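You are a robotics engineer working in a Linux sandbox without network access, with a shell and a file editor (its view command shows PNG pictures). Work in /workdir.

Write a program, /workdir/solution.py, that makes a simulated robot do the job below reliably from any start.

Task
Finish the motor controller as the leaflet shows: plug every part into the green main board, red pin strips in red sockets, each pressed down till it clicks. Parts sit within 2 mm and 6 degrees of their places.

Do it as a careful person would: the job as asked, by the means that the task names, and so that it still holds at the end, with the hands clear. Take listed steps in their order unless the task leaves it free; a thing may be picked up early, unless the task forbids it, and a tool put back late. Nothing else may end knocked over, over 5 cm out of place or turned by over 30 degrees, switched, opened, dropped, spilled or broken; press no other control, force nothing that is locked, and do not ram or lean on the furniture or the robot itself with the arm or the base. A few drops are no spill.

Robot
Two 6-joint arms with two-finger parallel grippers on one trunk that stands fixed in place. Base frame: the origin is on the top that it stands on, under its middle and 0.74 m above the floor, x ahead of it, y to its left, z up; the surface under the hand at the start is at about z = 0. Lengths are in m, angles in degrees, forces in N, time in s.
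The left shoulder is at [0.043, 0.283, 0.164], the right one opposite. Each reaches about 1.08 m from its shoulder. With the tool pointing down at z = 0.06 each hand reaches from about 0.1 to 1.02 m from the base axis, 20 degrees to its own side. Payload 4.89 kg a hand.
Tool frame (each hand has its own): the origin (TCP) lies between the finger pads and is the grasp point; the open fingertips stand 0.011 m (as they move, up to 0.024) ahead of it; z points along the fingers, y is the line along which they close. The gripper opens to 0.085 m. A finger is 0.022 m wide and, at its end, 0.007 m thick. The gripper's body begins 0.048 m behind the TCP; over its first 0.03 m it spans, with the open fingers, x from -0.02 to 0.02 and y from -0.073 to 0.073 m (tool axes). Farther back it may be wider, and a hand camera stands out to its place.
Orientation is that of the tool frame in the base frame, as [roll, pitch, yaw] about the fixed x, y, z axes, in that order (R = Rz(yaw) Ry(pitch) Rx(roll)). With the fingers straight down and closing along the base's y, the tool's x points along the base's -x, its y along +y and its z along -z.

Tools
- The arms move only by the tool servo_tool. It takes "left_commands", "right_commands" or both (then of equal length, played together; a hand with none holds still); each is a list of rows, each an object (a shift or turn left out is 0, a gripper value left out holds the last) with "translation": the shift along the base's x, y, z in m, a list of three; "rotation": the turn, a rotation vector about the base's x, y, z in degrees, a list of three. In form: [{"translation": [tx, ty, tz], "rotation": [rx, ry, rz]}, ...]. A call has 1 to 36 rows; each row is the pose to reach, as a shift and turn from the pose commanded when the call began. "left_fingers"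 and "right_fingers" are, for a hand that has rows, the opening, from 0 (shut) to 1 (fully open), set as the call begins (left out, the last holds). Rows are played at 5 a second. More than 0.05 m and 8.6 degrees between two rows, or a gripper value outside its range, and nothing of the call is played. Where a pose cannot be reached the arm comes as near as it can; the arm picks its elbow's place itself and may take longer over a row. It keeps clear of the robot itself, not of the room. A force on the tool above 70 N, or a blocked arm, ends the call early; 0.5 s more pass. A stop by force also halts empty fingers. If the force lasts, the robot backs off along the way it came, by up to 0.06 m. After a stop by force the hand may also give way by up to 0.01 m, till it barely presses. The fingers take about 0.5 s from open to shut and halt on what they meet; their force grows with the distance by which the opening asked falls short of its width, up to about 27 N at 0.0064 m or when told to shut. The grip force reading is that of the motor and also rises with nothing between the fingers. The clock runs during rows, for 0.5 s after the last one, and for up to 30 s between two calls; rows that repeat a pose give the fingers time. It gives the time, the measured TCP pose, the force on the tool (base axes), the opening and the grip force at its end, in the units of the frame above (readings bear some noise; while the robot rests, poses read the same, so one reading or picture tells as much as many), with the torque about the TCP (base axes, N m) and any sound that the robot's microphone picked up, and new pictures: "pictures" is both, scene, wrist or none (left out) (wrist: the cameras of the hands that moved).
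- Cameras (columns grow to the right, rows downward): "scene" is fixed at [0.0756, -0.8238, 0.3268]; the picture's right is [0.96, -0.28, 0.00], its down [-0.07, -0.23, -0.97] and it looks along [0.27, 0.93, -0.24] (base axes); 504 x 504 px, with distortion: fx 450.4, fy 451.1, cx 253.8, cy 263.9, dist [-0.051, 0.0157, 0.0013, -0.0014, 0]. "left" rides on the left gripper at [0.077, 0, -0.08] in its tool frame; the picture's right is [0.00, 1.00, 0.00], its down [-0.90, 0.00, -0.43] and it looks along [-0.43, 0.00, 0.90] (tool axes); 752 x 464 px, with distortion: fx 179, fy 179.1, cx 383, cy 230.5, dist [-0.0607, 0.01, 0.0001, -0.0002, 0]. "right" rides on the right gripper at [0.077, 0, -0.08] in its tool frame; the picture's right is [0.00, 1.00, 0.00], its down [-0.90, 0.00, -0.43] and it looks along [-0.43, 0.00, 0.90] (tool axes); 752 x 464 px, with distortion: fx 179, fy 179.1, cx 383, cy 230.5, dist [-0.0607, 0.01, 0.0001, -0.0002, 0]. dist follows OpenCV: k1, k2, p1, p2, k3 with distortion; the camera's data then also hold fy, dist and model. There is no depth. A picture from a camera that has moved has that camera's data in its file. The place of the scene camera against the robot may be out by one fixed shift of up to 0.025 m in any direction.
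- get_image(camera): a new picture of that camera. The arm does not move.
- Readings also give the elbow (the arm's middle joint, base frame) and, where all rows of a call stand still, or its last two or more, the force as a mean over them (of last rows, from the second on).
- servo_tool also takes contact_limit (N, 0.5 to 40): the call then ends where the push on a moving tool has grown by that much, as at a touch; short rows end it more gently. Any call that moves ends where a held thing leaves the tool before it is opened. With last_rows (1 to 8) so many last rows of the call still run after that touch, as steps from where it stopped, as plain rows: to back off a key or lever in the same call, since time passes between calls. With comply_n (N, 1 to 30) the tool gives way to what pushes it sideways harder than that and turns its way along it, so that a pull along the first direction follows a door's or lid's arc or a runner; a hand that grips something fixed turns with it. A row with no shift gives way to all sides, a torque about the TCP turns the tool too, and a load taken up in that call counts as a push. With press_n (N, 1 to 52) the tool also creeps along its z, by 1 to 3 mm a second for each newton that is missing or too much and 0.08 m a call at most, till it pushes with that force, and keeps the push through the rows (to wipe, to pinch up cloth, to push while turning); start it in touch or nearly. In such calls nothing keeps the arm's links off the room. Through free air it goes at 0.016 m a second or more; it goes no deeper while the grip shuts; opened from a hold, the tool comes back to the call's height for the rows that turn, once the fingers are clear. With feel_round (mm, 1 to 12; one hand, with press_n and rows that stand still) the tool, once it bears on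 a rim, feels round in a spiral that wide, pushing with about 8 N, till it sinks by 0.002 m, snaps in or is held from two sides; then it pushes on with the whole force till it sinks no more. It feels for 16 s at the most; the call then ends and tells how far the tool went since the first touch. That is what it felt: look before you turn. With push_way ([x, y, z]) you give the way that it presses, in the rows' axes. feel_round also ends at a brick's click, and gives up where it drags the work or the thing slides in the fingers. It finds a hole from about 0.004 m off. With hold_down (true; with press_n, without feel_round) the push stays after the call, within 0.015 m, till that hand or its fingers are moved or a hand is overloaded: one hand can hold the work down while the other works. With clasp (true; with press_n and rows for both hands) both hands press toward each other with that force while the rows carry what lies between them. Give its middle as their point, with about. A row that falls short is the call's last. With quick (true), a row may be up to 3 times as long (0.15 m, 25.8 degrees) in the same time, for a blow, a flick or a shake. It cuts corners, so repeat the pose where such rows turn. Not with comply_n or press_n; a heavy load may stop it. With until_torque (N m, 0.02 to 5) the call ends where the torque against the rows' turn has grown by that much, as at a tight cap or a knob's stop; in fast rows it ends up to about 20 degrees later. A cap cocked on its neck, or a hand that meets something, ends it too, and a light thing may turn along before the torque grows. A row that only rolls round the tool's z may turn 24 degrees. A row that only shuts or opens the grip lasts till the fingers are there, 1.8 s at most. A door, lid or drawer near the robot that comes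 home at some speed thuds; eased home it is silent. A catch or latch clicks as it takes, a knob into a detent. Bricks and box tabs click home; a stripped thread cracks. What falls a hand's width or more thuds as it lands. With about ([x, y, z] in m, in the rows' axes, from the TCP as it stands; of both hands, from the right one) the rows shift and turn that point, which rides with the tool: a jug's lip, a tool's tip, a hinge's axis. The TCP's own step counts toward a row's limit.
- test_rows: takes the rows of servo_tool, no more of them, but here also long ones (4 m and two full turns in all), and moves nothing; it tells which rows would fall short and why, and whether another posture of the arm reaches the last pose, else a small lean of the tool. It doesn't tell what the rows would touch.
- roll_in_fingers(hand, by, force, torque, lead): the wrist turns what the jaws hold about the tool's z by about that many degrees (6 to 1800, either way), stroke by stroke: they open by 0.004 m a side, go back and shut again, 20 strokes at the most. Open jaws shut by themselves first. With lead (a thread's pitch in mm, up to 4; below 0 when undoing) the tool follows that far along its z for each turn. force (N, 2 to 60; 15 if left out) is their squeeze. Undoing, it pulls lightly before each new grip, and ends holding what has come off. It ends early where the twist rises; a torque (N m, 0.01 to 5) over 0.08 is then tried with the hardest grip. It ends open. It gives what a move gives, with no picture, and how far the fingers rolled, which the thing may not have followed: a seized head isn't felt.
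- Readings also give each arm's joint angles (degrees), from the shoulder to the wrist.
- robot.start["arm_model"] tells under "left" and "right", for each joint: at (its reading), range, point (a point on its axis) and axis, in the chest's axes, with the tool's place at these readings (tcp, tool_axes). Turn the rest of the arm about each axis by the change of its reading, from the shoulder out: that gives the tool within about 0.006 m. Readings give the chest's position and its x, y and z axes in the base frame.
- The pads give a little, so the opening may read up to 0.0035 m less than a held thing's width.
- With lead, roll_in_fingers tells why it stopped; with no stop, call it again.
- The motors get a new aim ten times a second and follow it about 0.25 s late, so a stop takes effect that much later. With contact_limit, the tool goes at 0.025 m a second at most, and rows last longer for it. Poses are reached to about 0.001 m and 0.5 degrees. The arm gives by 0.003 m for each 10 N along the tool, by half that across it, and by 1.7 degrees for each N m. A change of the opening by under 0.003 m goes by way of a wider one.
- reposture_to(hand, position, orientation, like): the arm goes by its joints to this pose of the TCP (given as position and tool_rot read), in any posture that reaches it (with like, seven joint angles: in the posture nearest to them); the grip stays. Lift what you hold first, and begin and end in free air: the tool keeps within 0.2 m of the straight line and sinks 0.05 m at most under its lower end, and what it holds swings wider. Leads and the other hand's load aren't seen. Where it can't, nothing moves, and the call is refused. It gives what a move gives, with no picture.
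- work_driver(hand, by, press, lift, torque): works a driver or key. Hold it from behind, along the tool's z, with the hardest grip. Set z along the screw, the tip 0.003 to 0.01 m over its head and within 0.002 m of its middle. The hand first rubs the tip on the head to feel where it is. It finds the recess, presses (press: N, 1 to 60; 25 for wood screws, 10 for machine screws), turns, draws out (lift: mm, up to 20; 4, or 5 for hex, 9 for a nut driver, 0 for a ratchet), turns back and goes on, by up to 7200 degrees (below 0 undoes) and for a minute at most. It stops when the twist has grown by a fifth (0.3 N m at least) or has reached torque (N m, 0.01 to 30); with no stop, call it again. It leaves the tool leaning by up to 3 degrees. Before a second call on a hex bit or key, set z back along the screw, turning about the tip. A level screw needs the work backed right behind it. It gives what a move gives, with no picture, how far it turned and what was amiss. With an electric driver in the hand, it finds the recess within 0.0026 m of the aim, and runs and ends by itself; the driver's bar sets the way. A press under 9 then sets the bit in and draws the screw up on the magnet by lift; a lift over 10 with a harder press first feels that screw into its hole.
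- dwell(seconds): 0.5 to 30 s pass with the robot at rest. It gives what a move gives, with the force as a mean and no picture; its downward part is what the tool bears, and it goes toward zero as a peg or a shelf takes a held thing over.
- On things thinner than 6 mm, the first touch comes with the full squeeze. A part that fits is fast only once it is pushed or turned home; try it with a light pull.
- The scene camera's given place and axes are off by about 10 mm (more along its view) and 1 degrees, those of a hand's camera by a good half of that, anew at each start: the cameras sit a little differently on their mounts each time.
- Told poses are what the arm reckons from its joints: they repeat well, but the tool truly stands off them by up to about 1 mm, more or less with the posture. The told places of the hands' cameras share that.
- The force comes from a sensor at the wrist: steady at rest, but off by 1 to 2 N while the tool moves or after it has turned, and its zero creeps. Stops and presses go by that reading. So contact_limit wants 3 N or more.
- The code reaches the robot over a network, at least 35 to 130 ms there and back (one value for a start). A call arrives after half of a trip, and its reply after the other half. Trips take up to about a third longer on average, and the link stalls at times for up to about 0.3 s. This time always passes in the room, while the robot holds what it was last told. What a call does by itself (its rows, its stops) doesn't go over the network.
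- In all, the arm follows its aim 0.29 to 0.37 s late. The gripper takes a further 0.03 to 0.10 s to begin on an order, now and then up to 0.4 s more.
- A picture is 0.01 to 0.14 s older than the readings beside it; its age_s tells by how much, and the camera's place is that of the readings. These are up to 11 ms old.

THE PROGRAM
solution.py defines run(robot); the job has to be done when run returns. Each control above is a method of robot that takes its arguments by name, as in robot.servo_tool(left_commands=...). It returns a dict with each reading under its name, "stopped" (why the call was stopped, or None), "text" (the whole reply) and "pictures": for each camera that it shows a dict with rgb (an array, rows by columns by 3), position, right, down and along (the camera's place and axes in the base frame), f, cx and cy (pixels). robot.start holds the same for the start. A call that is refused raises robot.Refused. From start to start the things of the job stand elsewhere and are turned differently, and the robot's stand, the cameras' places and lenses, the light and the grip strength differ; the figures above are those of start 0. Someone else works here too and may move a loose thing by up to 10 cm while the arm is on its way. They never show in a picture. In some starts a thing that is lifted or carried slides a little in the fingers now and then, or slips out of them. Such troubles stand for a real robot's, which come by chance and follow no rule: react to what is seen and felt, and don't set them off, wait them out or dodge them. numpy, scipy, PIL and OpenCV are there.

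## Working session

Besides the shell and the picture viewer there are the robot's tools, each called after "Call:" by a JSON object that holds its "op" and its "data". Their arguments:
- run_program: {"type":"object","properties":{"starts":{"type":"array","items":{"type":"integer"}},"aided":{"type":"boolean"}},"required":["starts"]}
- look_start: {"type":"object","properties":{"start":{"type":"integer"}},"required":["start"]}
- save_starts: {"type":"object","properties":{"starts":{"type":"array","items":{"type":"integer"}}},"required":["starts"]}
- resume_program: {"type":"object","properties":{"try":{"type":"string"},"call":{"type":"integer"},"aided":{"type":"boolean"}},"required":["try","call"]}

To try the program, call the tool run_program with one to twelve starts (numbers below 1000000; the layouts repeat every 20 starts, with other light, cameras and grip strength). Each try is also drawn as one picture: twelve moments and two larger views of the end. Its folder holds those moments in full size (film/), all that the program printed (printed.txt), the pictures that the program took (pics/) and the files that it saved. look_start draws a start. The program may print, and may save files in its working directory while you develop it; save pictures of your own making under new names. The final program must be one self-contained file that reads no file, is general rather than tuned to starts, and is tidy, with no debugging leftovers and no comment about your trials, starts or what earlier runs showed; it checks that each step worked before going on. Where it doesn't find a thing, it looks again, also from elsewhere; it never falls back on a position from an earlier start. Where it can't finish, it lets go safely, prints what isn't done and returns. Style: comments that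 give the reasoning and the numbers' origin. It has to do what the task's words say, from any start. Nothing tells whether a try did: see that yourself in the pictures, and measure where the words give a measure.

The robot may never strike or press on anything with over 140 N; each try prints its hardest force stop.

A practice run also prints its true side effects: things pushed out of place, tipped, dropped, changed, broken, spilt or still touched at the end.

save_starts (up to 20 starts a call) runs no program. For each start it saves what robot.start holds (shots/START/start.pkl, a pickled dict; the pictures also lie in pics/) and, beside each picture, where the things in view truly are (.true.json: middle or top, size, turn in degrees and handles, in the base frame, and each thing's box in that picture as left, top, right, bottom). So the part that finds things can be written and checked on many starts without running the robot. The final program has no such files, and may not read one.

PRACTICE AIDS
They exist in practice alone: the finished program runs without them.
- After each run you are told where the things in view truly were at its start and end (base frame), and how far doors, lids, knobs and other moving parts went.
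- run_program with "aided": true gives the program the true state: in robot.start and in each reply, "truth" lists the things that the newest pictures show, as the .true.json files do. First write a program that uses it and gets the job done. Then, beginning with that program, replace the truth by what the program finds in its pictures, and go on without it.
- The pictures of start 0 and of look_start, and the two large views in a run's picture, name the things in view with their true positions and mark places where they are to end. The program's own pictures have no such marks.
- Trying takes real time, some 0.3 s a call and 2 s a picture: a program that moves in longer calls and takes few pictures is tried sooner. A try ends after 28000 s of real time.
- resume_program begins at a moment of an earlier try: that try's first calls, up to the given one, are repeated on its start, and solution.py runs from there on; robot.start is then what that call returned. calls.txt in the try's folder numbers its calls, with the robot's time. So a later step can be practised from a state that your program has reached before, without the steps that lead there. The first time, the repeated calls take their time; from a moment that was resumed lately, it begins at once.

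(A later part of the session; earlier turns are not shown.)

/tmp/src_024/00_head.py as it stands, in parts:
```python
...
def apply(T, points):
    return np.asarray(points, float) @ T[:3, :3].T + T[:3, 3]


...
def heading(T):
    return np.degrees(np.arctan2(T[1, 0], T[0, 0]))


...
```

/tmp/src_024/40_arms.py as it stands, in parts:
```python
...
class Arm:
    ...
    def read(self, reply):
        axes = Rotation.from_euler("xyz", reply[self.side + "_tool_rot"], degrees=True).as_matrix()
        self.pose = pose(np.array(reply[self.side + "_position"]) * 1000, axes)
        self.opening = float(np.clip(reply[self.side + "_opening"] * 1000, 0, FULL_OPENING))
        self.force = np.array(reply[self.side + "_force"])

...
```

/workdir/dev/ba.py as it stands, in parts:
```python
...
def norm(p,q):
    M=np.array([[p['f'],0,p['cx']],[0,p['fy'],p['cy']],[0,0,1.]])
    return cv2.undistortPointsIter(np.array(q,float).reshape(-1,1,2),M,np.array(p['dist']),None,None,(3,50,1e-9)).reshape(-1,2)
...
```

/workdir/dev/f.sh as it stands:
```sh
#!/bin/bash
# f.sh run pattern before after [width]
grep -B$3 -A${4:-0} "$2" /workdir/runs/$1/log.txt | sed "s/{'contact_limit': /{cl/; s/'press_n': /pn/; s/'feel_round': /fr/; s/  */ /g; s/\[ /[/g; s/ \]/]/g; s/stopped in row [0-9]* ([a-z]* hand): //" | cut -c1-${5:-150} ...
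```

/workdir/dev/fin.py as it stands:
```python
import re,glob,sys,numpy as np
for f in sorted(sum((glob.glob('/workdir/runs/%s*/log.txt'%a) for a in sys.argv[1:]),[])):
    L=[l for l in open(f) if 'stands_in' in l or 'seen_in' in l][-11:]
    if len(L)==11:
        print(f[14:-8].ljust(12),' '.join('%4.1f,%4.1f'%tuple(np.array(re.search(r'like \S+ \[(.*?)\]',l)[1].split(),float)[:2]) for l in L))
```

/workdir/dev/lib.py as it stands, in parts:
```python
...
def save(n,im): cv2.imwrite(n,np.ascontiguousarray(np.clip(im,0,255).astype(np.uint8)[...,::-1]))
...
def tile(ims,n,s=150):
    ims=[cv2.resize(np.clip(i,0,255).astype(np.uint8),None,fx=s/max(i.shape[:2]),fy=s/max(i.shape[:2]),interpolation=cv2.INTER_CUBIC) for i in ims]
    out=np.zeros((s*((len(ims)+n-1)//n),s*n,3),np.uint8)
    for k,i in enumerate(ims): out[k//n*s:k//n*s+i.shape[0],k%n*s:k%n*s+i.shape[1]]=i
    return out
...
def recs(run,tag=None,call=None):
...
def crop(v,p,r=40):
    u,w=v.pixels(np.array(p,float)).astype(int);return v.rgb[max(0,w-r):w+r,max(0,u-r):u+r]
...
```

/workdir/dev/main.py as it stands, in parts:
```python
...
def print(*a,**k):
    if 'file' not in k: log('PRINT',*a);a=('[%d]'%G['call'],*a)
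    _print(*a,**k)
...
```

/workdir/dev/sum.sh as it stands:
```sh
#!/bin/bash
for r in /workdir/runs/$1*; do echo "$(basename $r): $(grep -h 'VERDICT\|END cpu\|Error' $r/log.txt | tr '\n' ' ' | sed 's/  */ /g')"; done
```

Call:
{"op": "run_program", "data": {"starts": [41,46,48,49,50,45,57], "aided": true}}

```text
start 41: the program ran to its end; ended at 2166 s after 1217 calls; force stops 0; side effects: none; picture: runs/025_start41/film.png
truly, at the start (base frame, m): green main board middle [0.327, 0.124, 0.021], turned -89.0 degrees; purple stepper driver middle [0.207, 0.259, 0.019], turned 10.0 degrees; purple stepper driver middle [0.278, 0.264, 0.019], turned 55.0 degrees; purple stepper driver middle [0.445, -0.019, 0.019], turned 166.0 degrees; purple stepper driver middle [0.475, 0.391, 0.019], turned -8.0 degrees; blue processor board middle [0.342, 0.428, 0.015], turned 127.0 degrees; black radio module middle [0.504, 0.209, 0.01], turned -180.0 degrees; black relay middle [0.263, -0.121, 0.016], turned 179.0 degrees; red blade fuse middle [0.197, -0.056, 0.01], turned 32.0 degrees; yellow blade fuse middle [0.37, -0.094, 0.01], turned 138.0 degrees; orange terminal block middle [0.216, 0.166, 0.019], turned -139.0 degrees; white buzzer middle [0.181, 0.043, 0.017], turned -42.0 degrees; motor controller leaflet middle [0.609, 0.124, 0.133], turned -90.0 degrees; grey work mat middle [0.322, 0.124, 0.013], turned -89.0 degrees
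truly, at the end (base frame, m): green main board middle [0.327, 0.124, 0.021], turned -89.0 degrees; purple stepper driver middle [0.359, 0.185, 0.038], turned -89.0 degrees; purple stepper driver middle [0.36, 0.145, 0.038], turned -89.0 degrees; purple stepper driver middle [0.361, 0.065, 0.038], turned -90.0 degrees; purple stepper driver middle [0.36, 0.105, 0.038], turned -89.0 degrees; blue processor board middle [0.322, 0.173, 0.034], turned -89.0 degrees; black radio module middle [0.323, 0.11, 0.033], turned -89.0 degrees; black relay middle [0.323, 0.064, 0.043], turned -89.0 degrees; red blade fuse middle [0.284, 0.181, 0.036], turned 90.0 degrees; yellow blade fuse middle [0.285, 0.14, 0.036], turned 90.0 degrees; orange terminal block middle [0.286, 0.074, 0.038], turned -89.0 degrees; white buzzer middle [0.285, 0.107, 0.036], turned -89.0 degrees
[167] processor board: the processor board slipped out of the fingers
[260] radio module: there is no room to grip it or to push it free
[330] radio module: there is no room to grip it or to push it free
[352] radio module: there is no room to grip it or to push it free
[381] radio module: there is no room to grip it or to push it free
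[410] radio module: there is no room to grip it or to push it free
[432] radio module: there is no room to grip it or to push it free
[500] radio module: there is no room to grip it or to push it free
[522] radio module: there is no room to grip it or to push it free
[546] relay: it no longer lies where it was
[601] relay: it doesn't click down into its socket
[699] yellow blade fuse: there was no room to grip it, so it was pushed aside
[862] radio module: the fingers met something on their way to it
[884] radio module: there is no room to grip it or to push it free
[906] radio module: there is no room to grip it or to push it free
[940] radio module: there is no room to grip it or to push it free
[962] radio module: there is no room to grip it or to push it free
[984] radio module: there is no room to grip it or to push it free
[1006] radio module: there is no room to grip it or to push it free
[1028] radio module: there is no room to grip it or to push it free
[1055] radio module: there is no room to grip it or to push it free
[1080] radio module: the fingers met something on their way to it
[1144] radio module: it doesn't click down into its socket
[1216] All parts are plugged in.

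start 46: the program ran to its end; ended at 2359 s after 1253 calls; force stops 0; side effects: none; picture: runs/025_start46/film.png
truly, at the start (base frame, m): green main board middle [0.337, -0.03, 0.021], turned -89.0 degrees; purple stepper driver middle [0.424, 0.306, 0.019], turned 79.0 degrees; purple stepper driver middle [0.449, 0.051, 0.019], turned 23.0 degrees; purple stepper driver middle [0.453, -0.117, 0.019], turned 66.0 degrees; purple stepper driver middle [0.361, 0.346, 0.01], turned 26.0 degrees; blue processor board middle [0.275, 0.207, 0.015], turned -16.0 degrees; black radio module middle [0.366, 0.166, 0.015], turned 17.0 degrees; black relay middle [0.174, -0.253, 0.024], turned 52.0 degrees; red blade fuse middle [0.215, -0.041, 0.01], turned -117.0 degrees; yellow blade fuse middle [0.223, -0.2, 0.01], turned -29.0 degrees; orange terminal block middle [0.251, -0.321, 0.019], turned 73.0 degrees; white buzzer middle [0.318, -0.329, 0.017], turned 96.0 degrees; motor controller leaflet middle [0.62, -0.02, 0.133], turned -90.0 degrees
truly, at the end (base frame, m): green main board middle [0.337, -0.03, 0.021], turned -89.0 degrees; purple stepper driver middle [0.371, -0.089, 0.038], turned -90.0 degrees; purple stepper driver middle [0.369, 0.031, 0.038], turned -89.0 degrees; purple stepper driver middle [0.37, -0.049, 0.038], turned -89.0 degrees; purple stepper driver middle [0.37, -0.009, 0.038], turned -89.0 degrees; blue processor board middle [0.331, 0.019, 0.034], turned -90.0 degrees; black radio module middle [0.333, -0.044, 0.033], turned -89.0 degrees; black relay middle [0.333, -0.09, 0.043], turned -89.0 degrees; red blade fuse middle [0.294, 0.028, 0.036], turned -89.0 degrees; yellow blade fuse middle [0.295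, -0.015, 0.036], turned 90.0 degrees; orange terminal block middle [0.296, -0.081, 0.038], turned -89.0 degrees; white buzzer middle [0.347, -0.076, 0.031], turned 18.0 degrees
[263] relay: it doesn't click down into its socket
[431] buzzer: it doesn't stand in its socket
[457] buzzer: there was no room to grip it, so it was pushed aside
[483] buzzer: there was no room to grip it, so it was pushed aside
[509] buzzer: there was no room to grip it, so it was pushed aside
[535] buzzer: there was no room to grip it, so it was pushed aside
[561] buzzer: there was no room to grip it, so it was pushed aside
[587] buzzer: there was no room to grip it, so it was pushed aside
[613] buzzer: there was no room to grip it, so it was pushed aside
[690] buzzer: there was no room to grip it, so it was pushed aside
[723] buzzer: there was no room to grip it, so it was pushed aside
[768] buzzer: there was no room to grip it, so it was pushed aside
[794] buzzer: there was no room to grip it, so it was pushed aside
[840] buzzer: there was no room to grip it, so it was pushed aside
[862] buzzer: there is no room to grip it or to push it free
[888] buzzer: there was no room to grip it, so it was pushed aside
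[914] buzzer: there was no room to grip it, so it was pushed aside
[1018] buzzer: there was no room to grip it, so it was pushed aside
[1044] buzzer: there was no room to grip it, so it was pushed aside
[1070] buzzer: there was no room to grip it, so it was pushed aside
[1097] buzzer: there was no room to grip it, so it was pushed aside
[1141] buzzer: there was no room to grip it, so it was pushed aside
[1173] buzzer: there was no room to grip it, so it was pushed aside
[1199] buzzer: there was no room to grip it, so it was pushed aside
[1225] buzzer: there was no room to grip it, so it was pushed aside
[1252] Not plugged in: buzzer

start 48: the program ran to its end; ended at 1197 s after 604 calls; force stops 0; side effects: none; picture: runs/025_start48/film.png
truly, at the start (base frame, m): green main board middle [0.321, -0.001, 0.021], turned -162.0 degrees; purple stepper driver middle [0.378, 0.343, 0.019], turned 62.0 degrees; purple stepper driver middle [0.474, 0.077, 0.019], turned 19.0 degrees; purple stepper driver middle [0.517, 0.173, 0.019], turned 6.0 degrees; purple stepper driver middle [0.48, 0.354, 0.019], turned -165.0 degrees; blue processor board middle [0.565, 0.366, 0.009], turned 120.0 degrees; black radio module middle [0.367, 0.25, 0.018], turned 43.0 degrees; black relay middle [0.293, -0.228, 0.024], turned -48.0 degrees; red blade fuse middle [0.508, -0.26, 0.01], turned -44.0 degrees; yellow blade fuse middle [0.221, -0.146, 0.01], turned 8.0 degrees; orange terminal block middle [0.285, -0.124, 0.019], turned -38.0 degrees; white buzzer middle [0.228, -0.232, 0.017], turned 57.0 degrees; motor controller leaflet middle [0.658, 0.05, 0.133], turned -90.0 degrees; grey work mat middle [0.373, 0.03, 0.013], turned -90.0 degrees
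truly, at the end (base frame, m): green main board middle [0.322, -0.001, 0.021], turned -162.0 degrees; purple stepper driver middle [0.351, -0.026, 0.038], turned -162.0 degrees; purple stepper driver middle [0.389, -0.014, 0.038], turned -162.0 degrees; purple stepper driver middle [0.275, -0.051, 0.038], turned -161.0 degrees; purple stepper driver middle [0.313, -0.039, 0.038], turned -162.0 degrees; blue processor board middle [0.367, 0.019, 0.034], turned -162.0 degrees; black radio module middle [0.307, -0.001, 0.033], turned -162.0 degrees; black relay middle [0.263, -0.015, 0.043], turned -162.0 degrees; red blade fuse middle [0.365, 0.057, 0.036], turned -162.0 degrees; yellow blade fuse middle [0.325, 0.044, 0.036], turned 18.0 degrees; orange terminal block middle [0.262, 0.023, 0.038], turned -162.0 degrees; white buzzer middle [0.293, 0.034, 0.036], turned 18.0 degrees
[49] stepper driver: it no longer lies where it was
[206] processor board: the fingers didn't get it as planned
[603] All parts are plugged in.

start 49: the program ran to its end; ended at 985 s after 509 calls; force stops 0; side effects: none; picture: runs/025_start49/film.png
truly, at the start (base frame, m): green main board middle [0.413, -0.072, 0.021], turned -111.0 degrees; purple stepper driver middle [0.524, 0.234, 0.019], turned 115.0 degrees; purple stepper driver middle [0.5, 0.114, 0.019], turned -47.0 degrees; purple stepper driver middle [0.361, 0.282, 0.011], turned 13.0 degrees; purple stepper driver middle [0.48, 0.32, 0.007], turned -33.0 degrees; blue processor board middle [0.404, 0.107, 0.015], turned -60.0 degrees; black radio module middle [0.175, -0.164, 0.007], turned 158.0 degrees; black relay middle [0.285, 0.032, 0.024], turned -105.0 degrees; red blade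 fuse middle [0.519, -0.248, 0.01], turned -66.0 degrees; yellow blade fuse middle [0.239, -0.07, 0.01], turned -162.0 degrees; orange terminal block middle [0.207, -0.236, 0.019], turned 58.0 degrees; white buzzer middle [0.369, -0.371, 0.017], turned 161.0 degrees; motor controller leaflet middle [0.661, -0.05, 0.133], turned -90.0 degrees
truly, at the end (base frame, m): green main board middle [0.413, -0.072, 0.021], turned -111.0 degrees; purple stepper driver middle [0.437, -0.102, 0.038], turned -111.0 degrees; purple stepper driver middle [0.451, -0.065, 0.038], turned -111.0 degrees; purple stepper driver middle [0.422, -0.14, 0.038], turned -111.0 degrees; purple stepper driver middle [0.465, -0.028, 0.038], turned -111.0 degrees; blue processor board middle [0.426, -0.025, 0.034], turned -111.0 degrees; black radio module middle [0.403, -0.083, 0.033], turned -111.0 degrees; black relay middle [0.387, -0.126, 0.043], turned -111.0 degrees; red blade fuse middle [0.394, -0.003, 0.036], turned -111.0 degrees; yellow blade fuse middle [0.38, -0.041, 0.036], turned -112.0 degrees; orange terminal block middle [0.356, -0.104, 0.038], turned -112.0 degrees; white buzzer middle [0.368, -0.073, 0.036], turned 68.0 degrees
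[182] processor board: it no longer lies where it was
[244] radio module: it can't be brought to its socket as it is held
[508] All parts are plugged in.

start 50: the program ran to its end; ended at 1107 s after 586 calls; force stops 0; side effects: none; picture: runs/025_start50/film.png
truly, at the start (base frame, m): green main board middle [0.222, 0.062, 0.021], turned 178.0 degrees; purple stepper driver middle [0.411, 0.204, 0.019], turned -87.0 degrees; purple stepper driver middle [0.296, 0.353, 0.019], turned -82.0 degrees; purple stepper driver middle [0.309, 0.242, 0.019], turned 111.0 degrees; purple stepper driver middle [0.237, 0.212, 0.019], turned 138.0 degrees; blue processor board middle [0.368, 0.413, 0.007], turned -101.0 degrees; black radio module middle [0.386, 0.104, 0.015], turned -16.0 degrees; black relay middle [0.391, -0.178, 0.024], turned 100.0 degrees; red blade fuse middle [0.166, -0.212, 0.01], turned -127.0 degrees; yellow blade fuse middle [0.343, -0.162, 0.01], turned -17.0 degrees; orange terminal block middle [0.29, -0.084, 0.019], turned 140.0 degrees; white buzzer middle [0.214, -0.142, 0.017], turned -109.0 degrees; motor controller leaflet middle [0.57, 0.03, 0.133], turned -90.0 degrees; grey work mat middle [0.275, 0.03, 0.013], turned -90.0 degrees
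truly, at the end (base frame, m): green main board middle [0.222, 0.062, 0.021], turned 178.0 degrees; purple stepper driver middle [0.241, 0.029, 0.038], turned 178.0 degrees; purple stepper driver middle [0.201, 0.03, 0.038], turned 179.0 degrees; purple stepper driver middle [0.281, 0.027, 0.038], turned 179.0 degrees; purple stepper driver middle [0.161, 0.031, 0.038], turned 178.0 degrees; blue processor board middle [0.271, 0.066, 0.034], turned 178.0 degrees; black radio module middle [0.209, 0.068, 0.033], turned 178.0 degrees; black relay middle [0.163, 0.069, 0.043], turned 178.0 degrees; red blade fuse middle [0.282, 0.102, 0.036], turned -1.0 degrees; yellow blade fuse middle [0.24, 0.104, 0.036], turned -2.0 degrees; orange terminal block middle [0.174, 0.106, 0.038], turned 178.0 degrees; white buzzer middle [0.207, 0.105, 0.036], turned -1.0 degrees
[75] stepper driver: it no longer lies where it was
[325] yellow blade fuse: it can't be brought to its socket as it is held
[358] yellow blade fuse: the yellow blade fuse slipped out of the fingers
[458] buzzer: it doesn't stand in its socket
[585] All parts are plugged in.

start 45: the program ran to its end; ended at 1196 s after 663 calls; force stops 0; side effects: none; picture: runs/025_start45/film.png
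truly, at the start (base frame, m): green main board middle [0.372, 0.021, 0.021], turned -91.0 degrees; purple stepper driver middle [0.477, 0.267, 0.019], turned -168.0 degrees; purple stepper driver middle [0.502, 0.163, 0.019], turned -52.0 degrees; purple stepper driver middle [0.272, -0.042, 0.019], turned -154.0 degrees; purple stepper driver middle [0.468, 0.223, 0.019], turned -147.0 degrees; blue processor board middle [0.31, 0.282, 0.015], turned 11.0 degrees; black radio module middle [0.334, 0.22, 0.015], turned 142.0 degrees; black relay middle [0.552, 0.027, 0.012], turned -33.0 degrees; red blade fuse middle [0.327, -0.244, 0.01], turned -60.0 degrees; yellow blade fuse middle [0.43, -0.141, 0.029], turned -30.0 degrees; orange terminal block middle [0.494, -0.163, 0.019], turned 75.0 degrees; white buzzer middle [0.479, -0.227, 0.017], turned -85.0 degrees; motor controller leaflet middle [0.67, 0.041, 0.133], turned -90.0 degrees
truly, at the end (base frame, m): green main board middle [0.373, 0.021, 0.021], turned -91.0 degrees; purple stepper driver middle [0.406, 0.0, 0.038], turned -91.0 degrees; purple stepper driver middle [0.405, -0.04, 0.038], turned -91.0 degrees; purple stepper driver middle [0.406, 0.08, 0.038], turned -91.0 degrees; purple stepper driver middle [0.406, 0.04, 0.038], turned -91.0 degrees; blue processor board middle [0.368, 0.07, 0.034], turned -90.0 degrees; black radio module middle [0.368, 0.007, 0.033], turned -90.0 degrees; black relay middle [0.368, -0.039, 0.043], turned -91.0 degrees; red blade fuse middle [0.331, 0.079, 0.036], turned 89.0 degrees; yellow blade fuse middle [0.331, 0.037, 0.036], turned 90.0 degrees; orange terminal block middle [0.33, -0.029, 0.038], turned -91.0 degrees; white buzzer middle [0.331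, 0.004, 0.036], turned 87.0 degrees
[185] processor board: it doesn't click down into its socket
[395] yellow blade fuse: it doesn't click down into its socket
[469] buzzer: it can't be brought to its socket as it is held
[543] buzzer: it doesn't stand in its socket
[662] All parts are plugged in.

start 57: the program ran to its end; ended at 972 s after 530 calls; force stops 0; side effects: none; picture: runs/025_start57/film.png
truly, at the start (base frame, m): green main board middle [0.385, -0.083, 0.021], turned -89.0 degrees; purple stepper driver middle [0.492, 0.23, 0.019], turned -26.0 degrees; purple stepper driver middle [0.524, 0.119, 0.019], turned 58.0 degrees; purple stepper driver middle [0.538, -0.034, 0.019], turned -122.0 degrees; purple stepper driver middle [0.51, 0.024, 0.019], turned 154.0 degrees; blue processor board middle [0.462, 0.121, 0.027], turned 18.0 degrees; black radio module middle [0.273, 0.158, 0.015], turned 94.0 degrees; black relay middle [0.252, -0.27, 0.024], turned -57.0 degrees; red blade fuse middle [0.491, -0.166, 0.01], turned 138.0 degrees; yellow blade fuse middle [0.274, -0.169, 0.01], turned 126.0 degrees; orange terminal block middle [0.24, -0.352, 0.019], turned -33.0 degrees; white buzzer middle [0.272, -0.216, 0.017], turned 12.0 degrees; motor controller leaflet middle [0.67, -0.07, 0.133], turned -90.0 degrees; grey work mat middle [0.38, -0.083, 0.013], turned -89.0 degrees
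truly, at the end (base frame, m): green main board middle [0.386, -0.083, 0.021], turned -89.0 degrees; purple stepper driver middle [0.418, -0.023, 0.038], turned -90.0 degrees; purple stepper driver middle [0.419, -0.143, 0.038], turned -89.0 degrees; purple stepper driver middle [0.418, -0.063, 0.038], turned -89.0 degrees; purple stepper driver middle [0.419, -0.103, 0.038], turned -89.0 degrees; blue processor board middle [0.38, -0.034, 0.034], turned -90.0 degrees; black radio module middle [0.381, -0.097, 0.033], turned -89.0 degrees; black relay middle [0.382, -0.143, 0.043], turned -89.0 degrees; red blade fuse middle [0.343, -0.025, 0.036], turned 91.0 degrees; yellow blade fuse middle [0.343, -0.068, 0.036], turned -89.0 degrees; orange terminal block middle [0.344, -0.133, 0.038], turned -89.0 degrees; white buzzer middle [0.344, -0.1, 0.036], turned -90.0 degrees
[308] red blade fuse: the red blade fuse slipped out of the fingers
[337] red blade fuse: it can't be brought to its socket as it is held
[529] All parts are plugged in.
```

```bash
cd /workdir; dev/sum.sh 025; python3 dev/fin.py 025
```

```text
025_start41: [1217 2165] VERDICT ok [1217 2165] END cpu 442 s, mem 322 MB 
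025_start45: [663 1196] VERDICT ok [663 1196] END cpu 162 s, mem 312 MB 
025_start46: [1253 2359] VERDICT ['buzzer [ 51.7 -28.3 -4.6] y-73 t90'] [1253 2359] END cpu 518 s, mem 264 MB 
025_start48: [604 1197] VERDICT ok [604 1197] END cpu 140 s, mem 337 MB 
025_start49: [509 985] VERDICT ok [509 985] END cpu 156 s, mem 277 MB 
025_start50: [586 1106] VERDICT ok [586 1106] END cpu 149 s, mem 286 MB 
025_start57: [530 972] VERDICT ok [530 972] END cpu 143 s, mem 283 MB 
025_start41   0.1, 0.1  0.1,-0.2 -0.0,-0.1 -0.1, 0.2  0.2,-0.1 -0.1,-0.0 -0.0,-0.0  0.2,-0.2  2.7,-0.2  0.2, 0.1 -1.0,-0.0
025_start45   0.1,-0.0  0.0,-0.3  0.1,-0.0  0.2,-0.3  0.0,-0.3  0.1, 0.4 -0.4, 0.2 -0.4,-0.1  0.3,-0.1 -0.0,-0.0  0.1,-0.3
025_start46  -0.1,-2.1  0.1,-0.2 -1.7, 0.1 -0.1,-0.2 -0.7, 1.0 -0.1, 0.2 -0.0,-0.2 -0.5,-0.1 -0.0,-0.1  0.1,-0.2 -0.0,-0.1
025_start48   0.5,-0.0  0.1, 0.0  0.1,-0.1  0.0, 0.0  0.2,-0.1 -0.5, 0.1 -0.0,-0.1 -0.5,-0.1 -0.5, 0.0  0.1, 0.1  0.1,-0.2
025_start49   0.2, 0.0  0.2,-0.2  0.3,-0.2  0.1,-0.1  0.0,-0.1  0.4, 0.1  0.1, 0.3 -0.0,-0.1 -0.5,-0.1 -0.1,-0.0  0.1,-0.1
025_start50   0.3, 0.2 -0.0, 0.2 -0.0, 0.1  0.0, 0.1  0.1,-0.1 -0.1, 0.5 -0.2,-0.3 -0.7,-0.0  0.1,-0.0 -0.0, 0.0  0.1,-0.1
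025_start57   0.1,-0.1  0.1,-0.1  0.2, 0.0  0.0,-0.2  0.1,-0.1 -0.3, 0.2  0.1, 0.2 -0.5, 0.0  0.5,-0.1 -0.1,-0.1  0.1,-0.0
```

```bash
cd /workdir; for s in 46 50 45; do dev/f.sh 025_start$s "buzzer: it doesn't stand" 19 0 200; done
```

```text
[387 737] home 68.4
[390 744] board [337.7 -29.6 33.5] h-89.1 l0.4
[390 744] seen_in like 0.76 [0.2 -0.1 -0.] [-0.1 -0.1 -0.7] TRUE d[0.8 -0.5 -1.1] y90 t0 h-89 l0
[390 744] FILL buzzer (17, -42)
[396 751] identify [324.7 -322.2 15.] buzzer like 0.89 [319.6 -328.1 14.] h-102.6 l0.0 TRUE d[-0.6 -0.9 0.5] y96 t0
[396 751] for_lump Ry14/0[1.3 -0.8 1.5] (-0.7)
[398 759] confirm like 0.83 [-0.1 0.1 0.] [-0. -0. -0.3] TRUE d[-0.6 -0.9 0.5] y96 t0 h-103 l0
[399 761] r {cl5} [318.6 -329.2 40.3] F [0.1, 0.7, 0.4] op 21.5 
[400 763] r [318.6 -329.2 40.3] F [0.1, 0.7, 0.2] op 13.5 
[402 765] for_load Ry14/0[1.3 -0.8 1.9] (-0.2)
[404 772] l [444.4 117.4 111.1] F [1.2, 2.0, -1.8] op 0.0 
[418 783] yaw 19
[418 783] for_load Rx14/0[-1. 1.2 1.9] (-0.5)
[421 791] board [338.1 -29.6 32.9] h-89.3 l0.0
[423 792] board [338.3 -29.4 33.] h-89.3 l0.1
[425 797] r {cl4} [297.7 -46.1 59.2] F [-1.1, 0.1, 1.7] op 13.5 
[426 799] r {pn30} [299.4 -44.5 52.8] F [-0.5, -0.6, 20.4] op 13.5 
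[431 805] board [337.5 -29.6 33.5] h-89.1 l0.3
[431 805] seen_in like -2.23 [-1.1 -1.6 -0.] [0.2 -0.1 -2.] TRUE d[-12.1 12.4 -5.2] y-47 t90 h-89 l0
[431 805] PRINT buzzer: it doesn't stand in its socket

[414 796] board [222.4 62.1 33.1] h178.2 l0.4
[414 796] seen_in like 0.80 [0.2 -0.1 0.] [-0.2 -0.2 0.6] TRUE d[0.7 -0.4 -0.1] y-2 t0 h178 l0
[414 796] FILL buzzer (17, -42)
[421 808] identify [219.7 -136.2 14.9] buzzer like 0.89 [214.4 -141.2 13.9] h-98.6 l0.0 TRUE d[-0.4 -0.8 0.6] y-109 t0
[421 808] for_lump Ry14/0[1.3 -0.8 1.5] (-0.8)
[423 816] confirm like 0.90 [-0.1 0.1 0.] [0. 0. -0.3] TRUE d[-0.4 -0.8 0.6] y-109 t0 h-99 l0
[424 818] r {cl5} [212.9 -142.8 39.9] F [0.8, 0.0, 0.6] op 22.0 
[425 820] r [212.9 -142.8 39.8] F [0.2, -0.1, 0.6] op 14.0 
[427 822] for_load Ry14/0[1.9 -1.1 1.4] (-0.2)
[429 829] l [388.6 125.4 112.] F [2.8, -1.5, 1.1] op 0.0 
[443 841] yaw -11
[443 841] for_load Ry14/0[2.1 -0.7 1.4] (-0.3)
[446 852] board [222.6 63. 33.2] h178.3 l0.3
[448 854] board [222.6 62.8 33.3] h178.3 l0.2
[450 858] r {cl4} [204.9 106.1 66.3] F [-0.5, 0.5, 0.4] op 13.6 ['TOUCH']
[451 861] r {pn12, fr2.5} [205. 107.1 60.2] F [-0.7, 0.2, 1.9] op 13.6 ['the right tool went since the first touch: [0.0001, 0.0007, -0.0056]', 'it sank and bears again, or is held from two sides']
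[452 862] r {pn30} [205.6 107.5 53.4] F [-2.1, -2.4, 21.5] op 13.6 
[458 876] board [222.3 62.3 33.1] h178.2 l0.4
[458 876] seen_in like -1.18 [0.4 0.4 -0.] [0. 0. -0.] TRUE d[11.9 -7.8 -4.3] y-130 t90 h178 l0
[458 876] PRINT buzzer: it doesn't stand in its socket

[496 909] for_lump Lx14/90[-2.6 4.5 -5.] > Ry14/30[5.9 3.4 8.6] (-4.0)
[499 921] confirm like 0.88 [-0.3 -0.2 0.] [0. 0. -1.7] TRUE d[-1.2 -1. 0.3] y-176 t90 h-174 l91
[500 923] l {cl5} [267.4 0. 34.] F [-0.4, 0.2, 0.4] op 22.1 
[501 924] l {cl4} [267.5 0.1 33.1] F [-0.4, 0.8, 2.7] op 22.1 
[502 926] l [267.3 0.1 33.2] F [-1.1, 0.4, 2.8] op 14.0 
[504 928] for_load Lx14/90[-3. 5.3 -5.3] > Ry14/30[7.3 4.2 8.9] (-3.0)
[508 936] hand_over like 0.70 [0. -1.1 -0.8] [0. 0.5 -0.] TRUE d[0.6 0.3 -0.5] y-123 t51 h139 l52
[509 938] r {cl5} [246.8 -20.7 110.8] F [0.5, -0.6, -0.4] op 22.4 
[510 940] r [246.8 -20.9 110.6] F [0.0, -2.9, -0.2] op 14.0 
[513 946] for_load Ry14/30[7.3 4.2 9.5] (-0.5)
[515 953] l [255.4 18.4 111.4] F [1.7, 0.6, -0.7] op 0.0 
[529 964] yaw -84
[529 964] for_load Rx14/30[-3.4 7.7 9.5] (-0.5)
[532 971] board [373.8 21.4 33.4] h-90.6 l0.1
[534 973] board [373.8 21.4 33.5] h-90.6 l0.2
[536 978] r {cl4} [328.9 2.9 64.6] F [-0.4, 0.3, 2.4] op 14.0 
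[537 980] r {pn30} [329.3 3.6 62.8] F [1.2, -2.0, 28.8] op 13.7 
[543 994] board [373.7 21. 33.3] h-90.7 l0.4
[543 994] seen_in like 0.94 [-1.6 3.2 0.] [-0.3 -0.1 0.6] TRUE d[-1.5 2.5 -0.] y93 t3 h-91 l0
[543 994] PRINT buzzer: it doesn't stand in its socket
```

```bash
cd /workdir; cat > dev/t15.py <<'E'
exec(open('/workdir/dev/lib.py').read())
ims=[]
for r,c,bs in (('025_start46',418,(421,423)),('025_start50',443,(446,448)),('025_start45',529,(532,534))):
  for c,a,tr in recs(r,'yaw',[c]):
    for v,T in a[0]: ims.append(crop(v,T[:3,3],60))
    ims.append(crop(a[1],T[:3,3],60))
    H=v.hands[1][1];L=inv(H)@T
    t=[t for t in tr if 'buzz' in t['name']][0];H=a[1].hands[1][1]
    print(r,apply(inv(H@L),np.array(t['centre'])*1e3),t['yaw'],t['tilt'],heading(H@L))
  for c,a,tr in recs(r,'board',bs):
    v=a[0][0];H=v.hands[1][1];t=[t for t in tr if 'buzz' in t['name']][0];b=[t for t in tr if 'main' in t['name']][0]
    print('  ',c,apply(inv(H@L),np.array(t['centre'])*1e3),t['centre'],t['yaw'],t['tilt'],heading(H@L),b['centre'],b['yaw'])
  ims.append(crop(v,(H@L)[:3,3],60))
save('o.png',tile(ims,7,180))
E
python3 dev/t15.py
```

```text
025_start46 [ 0.68 -1.6   3.01] 175.0 43 -17.64290109550415
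   421 [ 1.41 -0.51  2.54] [0.297, -0.046, 0.076] -90.0 2 71.99979937143709 [0.337, -0.03, 0.021] -89.0
   423 [ 1.26 -0.35  3.24] [0.297, -0.046, 0.05] -90.0 2 71.89979937143711 [0.337, -0.03, 0.021] -89.0
025_start50 [ 1.52 -0.32  2.21] -26.0 47 -17.505315898049933
   446 [ 1.85 -0.76  1.7 ] [0.205, 0.106, 0.074] 175.0 1 -170.80074134272604 [0.222, 0.062, 0.021] 178.0
   448 [ 1.94 -1.67  1.1 ] [0.205, 0.107, 0.048] 175.0 1 -170.79982546579947 [0.222, 0.062, 0.021] 178.0
025_start45 [1.44 0.83 2.68] 9.0 45 -81.65351149467261
   532 [1.24 0.39 2.92] [0.333, 0.005, 0.076] 91.0 2 -6.649283667874939 [0.373, 0.021, 0.021] -91.0
   534 [1.13 0.52 2.32] [0.333, 0.005, 0.05] 91.0 1 -6.750198066324561 [0.373, 0.021, 0.021] -91.0
```

View /workdir/o.png

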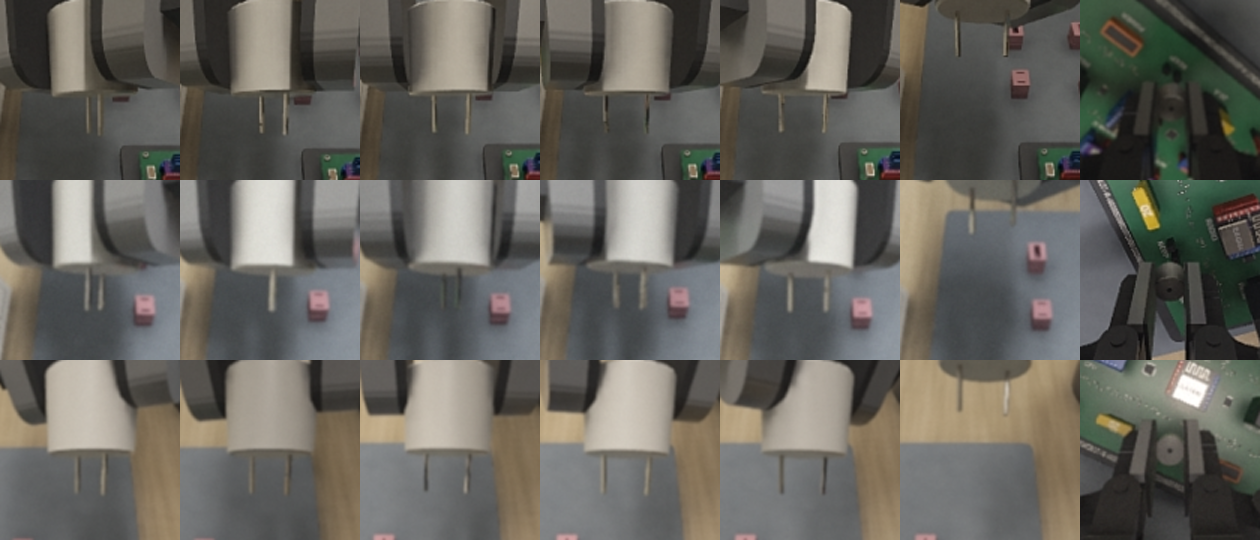

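```bash
cd /workdir; cat > dev/t21.py <<'E'
exec(open('/workdir/dev/lib.py').read())
for r in sorted(glob.glob('runs/0[12]*/rec.pkl'))[4:]:
    r=r.split('/')[1]
    for c,a,tr in recs(r,'yaw'):
        S=a[0];v,T=S[-1];p=T[:3,3]
        t=min(tr,key=lambda t:np.linalg.norm(np.array(t['centre'])*1e3-p))
        if 'buzzer' not in t['name']: continue
        k=int(np.linalg.norm(v.hands[1][1][:3,3]-p)<np.linalg.norm(v.hands[0][1][:3,3]-p))
        L=inv(v.hands[k][1])@T;m=apply(L,BUZZER.middle)
        H=(a[1] if len(a)>1 else v).hands[k][1]
        out=[apply(inv(H),np.array(t['centre'])*1e3)-m]
        for c2,a2,tr2 in recs(r,'board',range(c,c+7)):
            H=a2[0][0].hands[k][1];t=[t for t in tr2 if 'buzz' in t['name']]
            if t: out.append(apply(inv(H),np.array(t[0]['centre'])*1e3)-m)
        print(r.ljust(12),c,'LR'[k],'assumed',np.round(m,1),'err',*np.round(out,1))
E
python3 dev/t21.py
```

```text
016_start15  888 L assumed [ 4.4 -0.  23.2] err [ 0.6 -0.3 -0. ] [-0.7  0.5 -0.1] [-0.7 -0.1 -0.6]
016_start18  367 R assumed [ 4.   0.  23.8] err [-0.9 -0.7  0.1] [0.6 0.7 0.5] [ 0.5  1.  -0.3]
016_start4   794 L assumed [ 4.6  0.  23.8] err [ 0.7  0.5 -1.1] [ 0.7 -0.2 -1.5] [ 1.2 -0.  -1.5]
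018_start1   479 L assumed [ 4.5 -0.  23.6] err [ 0.6 -0.3 -1.1] [ 0.8  0.5 -0.8] [ 0.9  0.1 -1.1]
018_start10  594 R assumed [ 4.4 -0.  22.8] err [ 0.6  0.2 -1.8] [ 0.5  0.2 -1.7] [ 0.4 -0.  -2.1]
018_start6   391 R assumed [ 1.5  0.  23.5] err [ 0.1 -0.2 -0.7] [ 0.4  0.1 -0. ] [ 0.  -0.5 -0. ]
018_start8   345 R assumed [-1.1  0.  23.3] err [-0.6  0.1 -0.4] [-0.6 -0.  -0.6] [-0.8  0.6 -1. ]
018_start9   605 R assumed [ 4.3  0.  23.1] err [ 0.3  0.1 -0.4] [ 0.1  0.1 -0.2] [-0.2  0.1 -1. ]
020_start16  477 R assumed [-8.9  0.  28.6] err [ 2.2  0.1 -5. ] [ 1.4  0.2 -4.9]
020_start16  1224 R assumed [-7.5 -0.  27.4] err [0.7 0.2 0.5] [0.1 0.3 0.5]
020_start17  434 R assumed [ 1.6 -0.  18.2] err [-0.7  0.1  3.6] [-0.4  0.   4.3] [-0.9  0.1  3.6]
020_start18  420 R assumed [ 4.5 -0.  23.3] err [ 0.3 -0.4 -0.3] [-0.2  1.  -0.6] [-0.2  1.  -0.4]
020_start2   355 L assumed [-3.6  0.  23. ] err [ 0.3 -0.2 -0.1] [ 0.1 -0.  -0.8] [ 0.2  0.3 -0.8]
020_start3   548 R assumed [ 4.3  0.  23. ] err [ 0.1  0.5 -1.4] [-0.2  0.2 -1.2] [-0.1  0.2 -0.6]
020_start4   503 L assumed [ 4.3 -0.  23.2] err [-0.5 -0.1 -0.9] [-1.3  0.3 -0.3] [-1.3 -0.  -0.7]
020_start5   403 R assumed [ 4.1 -0.  22.8] err [-0.3  0.7 -0.1] [ 0.  -0.2 -0.1] [-0.   0.2  0.4]
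021_start11  369 R assumed [ 1.9 -0.  23.5] err [-0.5 -0.2 -0.9] [-0.8  0.5 -1.5] [-1.1 -0.  -0.7]
021_start12  396 R assumed [-7.2 -0.  21.7] err [ 0.2 -1.  -2.3] [-1.1 -0.1 -2.9] [-0.5 -0.5 -2.1]
021_start13  402 R assumed [ 4.5 -0.  23.3] err [-0.7  0.3 -0.4] [-1.  -0.4 -0.1] [-0.6  0.2 -0.3]
021_start19  381 R assumed [ 3.3  0.  24. ] err [-0.2  0.2 -0.4] [-0.  -0.1  0.6] [0.3 0.3 0.2]
021_start20  597 R assumed [ 4.7  0.  24. ] err [-0.4 -0.3  0.3] [ 0.2 -0.  -0.1] [ 0.3  0.2 -0.1]
024_start14  360 R assumed [ 4.3  0.  24. ] err [ 0.1 -0.1 -0.5] [0.5 0.2 0. ] [-0.3  0.  -0.4]
024_start15  470 L assumed [ 1.3 -0.  22.8] err [ 0.8 -0.5 -0.5] [ 1.4  0.1 -0.5] [ 0.2 -0.6  0.2]
024_start24  451 R assumed [ 4.6  0.  23.7] err [-0.7 -1.  -0.5]
024_start24  526 L assumed [ 1.2 -0.  24.9] err [-0.9 -0.7  1.2]
024_start24  583 R assumed [-10.   -0.   26.2] err [ 0.8  0.5 -0.2]
024_start24  640 L assumed [ 6.9 -0.  25.6] err [0.3 0.3 0.4] [-0.4 -0.3  0.6] [-0.4  0.6  0.7]
024_start27  465 L assumed [ 4.6  0.  23.7] err [ 0.1 -0.5 -0.8] [ 0.6  0.3 -0.6] [ 0.6  0.  -0.5]
024_start33  394 R assumed [ 4.3 -0.  23.8] err [-0.2  0.3 -1.3] [ 0.2  0.1 -0.4] [-0.  -0.3 -1.3]
024_start39  374 R assumed [-8.5 -0.  20.9] err [-0.9 -0.7 -2.2] [-0.9 -0.9 -2.1] [-0.6 -0.9 -1.7]
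024_start40  371 R assumed [ 4.2  0.  23.3] err [-0.  -0.2 -1.1] [-0.9 -0.5 -1.1] [-0.5 -0.2 -0.9]
025_start41  782 L assumed [ 4.2 -0.  23.4] err [-0.2  0.  -1.2] [ 0.6 -0.5 -1.1] [ 0.5 -0.7 -0.9]
025_start45  469 R assumed [ 1.9 -0.  23.3] err [-0.9 -0.1 -0.6]
025_start45  529 R assumed [-10.8  -0.   26.3] err [ 1.5 -0.   0.7] [1.3 0.3 0.3] [1.  0.1 0.8]
025_start45  587 L assumed [ 2.9  0.  26.1] err [ 0.8  0.4 -1.9] [ 0.3 -0.  -1.9] [ 0.7 -0.5 -1.4]
025_start46  418 R assumed [ 1.5  0.  23.8] err [-1.4 -1.  -0.5] [-1.5  0.3 -0. ] [-1.3  0.3 -0.7]
025_start48  436 R assumed [-6.6 -0.  21.8] err [ 0.5 -0.1 -2.1] [-0.4  0.2 -2.3] [ 0.5  0.  -2. ]
025_start49  436 R assumed [ 4.4 -0.  23.8] err [ 0.4  0.  -0.6] [ 0.6 -0.4 -1.2] [ 0.1 -0.4 -0.3]
025_start50  443 R assumed [ 2.2 -0.  23.4] err [-1.5  0.5  0.3] [-2.   0.3  0.8] [-2.5 -0.5  1.4]
025_start50  512 L assumed [ 1.1 -0.  25.5] err [-0.1 -0.9 -0.3] [ 0.2  0.1 -0. ] [0.3 0.1 0. ]
025_start57  456 R assumed [ 1.3  0.  23.5] err [ 0.5 -0.4 -1. ] [-0.1  0.1 -1. ] [ 0.5 -0.2 -0.7]
```

```bash
cd /workdir; for s in 46 50; do grep " cal " runs/025_start$s/log.txt; dev/f.sh 025_start$s "FILL\|feel_round\|snap\|confirm" 0 0 150 | grep -v "^--" | head -42 | sed 's/the [a-z]* tool went since the first touch: //; s/np.float64//; s/np.int64//'; done
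```

```text
[16 26] cal 5 [-1.3  5.   2.5 -0.2 -0.2  0.1] [337.4 -30.   33.1] h-89.2 l0.1 rms 0.88 TRUE d[ -0.4  -0.  -12.1] y-89 t0
[27 52] cal 5 [ 1.6  2.9 -1.7  0.2  0.1  0.1] [337.4 -29.6  33.2] h-89.0 l0.1 rms 0.82 TRUE d[ -0.4  -0.4 -12.2] y-89 t0
[40 66] FILL stepper driver ((-60.0), (33))
[49 88] confirm like 0.58 [0.8 -0.2 0.] [-0. 0. 0.2] TRUE d[-0.6 -0.1 0.5] y23 t0 h23 l0
[60 106] l {pn12, fr2.5} [369.9 30.4 65.2] F [-0.1, -0.3, 0.8] op 8.8 ['[-0.0012, -0.0001, -0.0051]', 'heard
[71 126] FILL stepper driver ((-20.0), (33))
[80 145] confirm like 0.67 [-0.1 0.5 0.] [0.1 0. -1.7] TRUE d[-0.8 0.4 0.6] y26 t109 h26 l111
[101 191] r {pn12, fr2.5} [370.5 -9.8 65.8] F [0.4, -0.2, 0.9] op 8.8 ['[-0.002, -0.001, -0.0058]', 'heard:
[111 206] FILL stepper driver ((20.0), (33))
[119 222] confirm like 0.79 [0.8 0.2 0.] [-0. 0. -0.4] TRUE d[-1.1 -0.4 0.5] y66 t0 h65 l0
[130 244] r {pn12, fr2.5} [370.2 -50.1 64.6] F [1.1, 1.0, 0.1] op 8.8 ['[-0.0022, -0.0012, -0.0057]', 'hear
[140 258] FILL stepper driver ((60.0), (33))
[149 278] confirm like 0.62 [1. 0.1 0.] [-0. 0. -0.3] TRUE d[-0.8 0.3 0.5] y79 t0 h78 l0
[160 300] l {pn12, fr2.5} [370.3 -90. 67.1] F [0.1, -0.1, 0.3] op 8.8 ['[-0.0021, -0.0001, -0.006]', 'heard:
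[171 320] FILL processor board (-48, -5)
[180 338] confirm like 0.43 [0.4 -0.2 0.] [-0. -0.1 0.2] TRUE d[-0.9 -0.1 0.1] y-16 t0 h-16 l0
[191 355] l {pn12, fr2.5} [330.8 17.5 56.5] F [0.1, -0.3, 0.8] op 18.0 ['[-0.0008, -0.0007, -0.0051]', 'hear
[202 376] FILL radio module (14, -5)
[211 393] confirm like 0.65 [0.7 -0. 0.] [-0.1 0. -0.2] TRUE d[-0.4 -0.6 0.5] y17 t0 h17 l0
[222 414] l {pn12, fr2.5} [331.7 -43.9 56.6] F [0.4, -0.3, 0.8] op 24.0 ['[-0.0008, 0.0, -0.004]', 'heard: s
[233 434] FILL relay (60, -5)
[241 450] confirm like 0.67 [-0.8 -0.3 0.] [0. -0. 0.7] TRUE d[-1.1 -0.2 0.5] y52 t0 h52 l0
[252 470] r {pn12, fr2.5} [334.5 -95.6 73.7] F [-0.3, 0.5, 0.3] op 16.0 ['[0.0006, 0.0006, -0.006]', 'it sa
[287 536] confirm like 0.62 [-0.1 -0.1 0.] [0. -0.1 1.2] TRUE d[-1. -0.8 0.2] y-89 t0 h-89 l0
[298 554] r {pn12, fr2.5} [333.9 -91.5 76.] F [-0.1, 0.6, -1.1] op 22.7 ['[-0.0002, -0.0014, -0.0015]', 'it
[299 556] r {pn30} [334.6 -91.1 71.8] F [-6.9, -1.6, 28.7] op 23.2 ['heard: snap']
[310 576] FILL red blade fuse (-58, -42)
[319 596] confirm like 0.84 [0.3 -0.3 0.] [0. 0. 0.2] TRUE d[-1.3 -0.3 -0.1] y-117 t86 h-117 l87
[340 639] r {pn12, fr2.5} [294.5 29.7 64.3] F [0.3, -0.9, 0.7] op 5.3 ['[-0.0002, -0.0001, -0.0051]', 'hear
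[350 656] FILL yellow blade fuse (-16, -42)
[358 671] confirm like 0.63 [0.6 0.6 0.] [0. -0. -0.2] TRUE d[-0.5 -0.6 -0.1] y-29 t86 h151 l87
[379 723] l {pn12, fr2.5} [296.1 -12.7 62.3] F [0.1, -0.1, 0.6] op 5.5 ['[0.0006, -0.0008, -0.005]', 'heard:
[390 744] FILL buzzer (17, -42)
[398 759] confirm like 0.83 [-0.1 0.1 0.] [-0. -0. -0.3] TRUE d[-0.6 -0.9 0.5] y96 t0 h-103 l0
[613 1158] FILL terminal block (50, -42)
[637 1191] confirm like 0.77 [-0.4 -0.1 0.] [-0. -0.1 0.] TRUE d[-1.5 -0.6 0.3] y73 t0 h73 l0
[665 1232] r {pn12, fr2.5} [289.2 -80.8 61.1] F [0.1, -1.0, -1.2] op 20.8 ['[-0.0009, -0.0003, -0.001]', 'h
[680 1261] FILL buzzer (17, -42)
[919 1730] FILL stepper driver ((-60.0), (33))
[944 1768] FILL stepper driver ((-20.0), (33))
[952 1781] FILL stepper driver ((20.0), (33))
[955 1788] r {cl4} [371.3 -49.5 72.3] F [-0.3, -0.1, 0.6] op 0.0 ['heard: snap', 'TOUCH']
[960 1793] FILL stepper driver ((60.0), (33))
[968 1806] FILL processor board (-48, -5)
[16 29] cal 5 [ 0.6  1.1 13.8 -0.7 -0.1 -0.2] [222.   62.1  33.2] h178.2 l0.0 rms 0.99 TRUE d[ -0.   -0.1 -12.2] y178 t0
[25 52] cal 4 [ 4.1 -4.5  3.3  0.  -0.1  0.2] [222.2  62.8  33.2] h178.2 l0.0 rms 0.40 TRUE d[ -0.2  -0.8 -12.2] y178 t0
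[38 67] FILL stepper driver ((-60.0), (33))
[47 92] confirm like 0.71 [0.9 0.6 0.] [-0. -0. -0.8] TRUE d[-0.2 0.1 0.5] y111 t0 h111 l0
[57 109] l {cl4} [280.9 26.7 64.9] F [0.9, -0.6, -2.9] op 9.2 ['heard: snap', 'TOUCH']
[67 127] FILL stepper driver ((-20.0), (33))
[75 144] confirm like -57.95 [-0.2 -0.1 0.] [0. -0. 0.7] TRUE d[-38.2 92. 0.5] y-176 t0 h138 l0
[99 186] confirm like 0.48 [0.8 0.1 0.] [0. -0. 0.9] TRUE d[-0.4 0.3 0.6] y-87 t0 h-88 l0
[111 211] l {pn12, fr2.5} [240.7 25.3 64.9] F [0.0, -0.1, 1.1] op 8.8 ['[-0.0002, -0.0018, -0.0059]', 'heard
[121 229] FILL stepper driver ((20.0), (33))
[129 243] confirm like 0.48 [-0.3 0.1 0.] [-0. 0. 0.3] TRUE d[-0.7 0.2 0.6] y-82 t0 h-83 l0
[139 260] l {cl4} [200.8 27.8 66.5] F [0.3, -0.3, -2.6] op 8.8 ['heard: snap', 'TOUCH']
[149 278] FILL stepper driver ((60.0), (33))
[157 295] confirm like 0.36 [0.1 0.2 0.] [0. 0. 0.7] TRUE d[0.1 0.2 0.6] y-176 t0 h-176 l0
[167 312] l {cl4} [160.6 24.6 66.9] F [-1.2, 0.8, 3.4] op 9.2 ['heard: snap']
[177 330] FILL processor board (-48, -5)
[185 346] confirm like 0.60 [0.2 -0.1 0.] [-0.1 -0. -0.] TRUE d[-0.4 0.2 0.] y-101 t0 h-101 l0
[196 365] l {pn30} [271.5 65.3 54.9] F [-6.5, 5.1, 28.9] op 19.2 ['heard: snap']
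[207 382] FILL radio module (14, -5)
[223 416] confirm like 0.61 [0.5 0.5 0.] [0. -0. 0.5] TRUE d[-0.3 0.2 0.5] y-16 t0 h-16 l0
[234 442] l {pn12, fr2.5} [207.4 68.3 56.3] F [-0.8, 0.8, 1.0] op 25.2 ['[-0.0005, 0.0, -0.0026]', 'it sank 
[244 461] l {pn30} [208.5 66.7 62.7] F [-3.8, 1.8, 28.3] op 0.0 ['heard: snap']
[250 468] FILL relay (60, -5)
[259 488] confirm like 0.79 [-0. 0.1 0.] [-0. 0.1 -0.2] TRUE d[-0.4 -0.4 0.5] y100 t0 h100 l0
[270 511] r {pn12, fr2.5} [161.8 67.1 74.7] F [-0.1, 1.3, 0.4] op 22.8 ['[-0.0009, -0.0025, -0.0025]', 'it 
[271 512] r {pn30} [162.1 68.3 71.2] F [-1.4, -1.8, 25.8] op 22.8 ['heard: snap']
[283 536] FILL red blade fuse (-58, -42)
[286 545] confirm like 0.52 [-0.3 0.3 0.] [-0. -0. 0.2] TRUE d[-0.5 -0.6 -0.] y-127 t86 h-127 l87
[307 587] l {pn12, fr2.5} [282. 102. 65.4] F [-0.2, 0.6, 0.7] op 19.2 ['[-0.0001, 0.0, -0.0039]', 'heard: sn
[317 605] FILL yellow blade fuse (-16, -42)
[320 620] confirm like 0.51 [0.3 0.6 0.] [-0.1 -0. -1.6] TRUE d[0.2 -1. -0.] y-16 t86 h-16 l87
[352 678] confirm like 0.77 [-0.1 0.6 0.] [0. -0. -0.1] TRUE d[0.1 0.6 -0.] y-19 t86 h162 l87
[383 732] confirm like 0.86 [0.5 1.1 0.] [-0.1 -0.2 -0.4] TRUE d[0.4 0.3 0.] y-127 t86 h53 l87
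[404 780] l {pn12, fr2.5} [245.7 103.2 63.4] F [0.2, -0.1, -0.1] op 5.2 ['[-0.0011, 0.0, -0.004]', 'heard: s
[414 796] FILL buzzer (17, -42)
[423 816] confirm like 0.90 [-0.1 0.1 0.] [0. 0. -0.3] TRUE d[-0.4 -0.8 0.6] y-109 t0 h-99 l0
[451 861] r {pn12, fr2.5} [205. 107.1 60.2] F [-0.7, 0.2, 1.9] op 13.6 ['[0.0001, 0.0007, -0.0056]', 'it sa
[483 926] confirm like 0.61 [0.9 0.4 0.] [0. 0. -1.7] TRUE d[0.4 0.3 -0.9] y-130 t90 h-130 l91
[520 990] l {pn12, fr2.5} [211.7 98.8 60.1] F [-0.8, 0.6, 1.1] op 13.6 ['[-0.0003, -0.0005, -0.0009]', 'hear
[530 1007] FILL terminal block (50, -42)
[540 1030] confirm like 0.60 [-0.4 -0.6 0.] [0. -0. 0.1] TRUE d[-0.6 -0.5 0.3] y140 t0 h140 l0
[567 1071] l {cl4} [173.5 105.9 62.8] F [-0.2, -0.1, -2.4] op 20.9 ['heard: snap', 'TOUCH']
```

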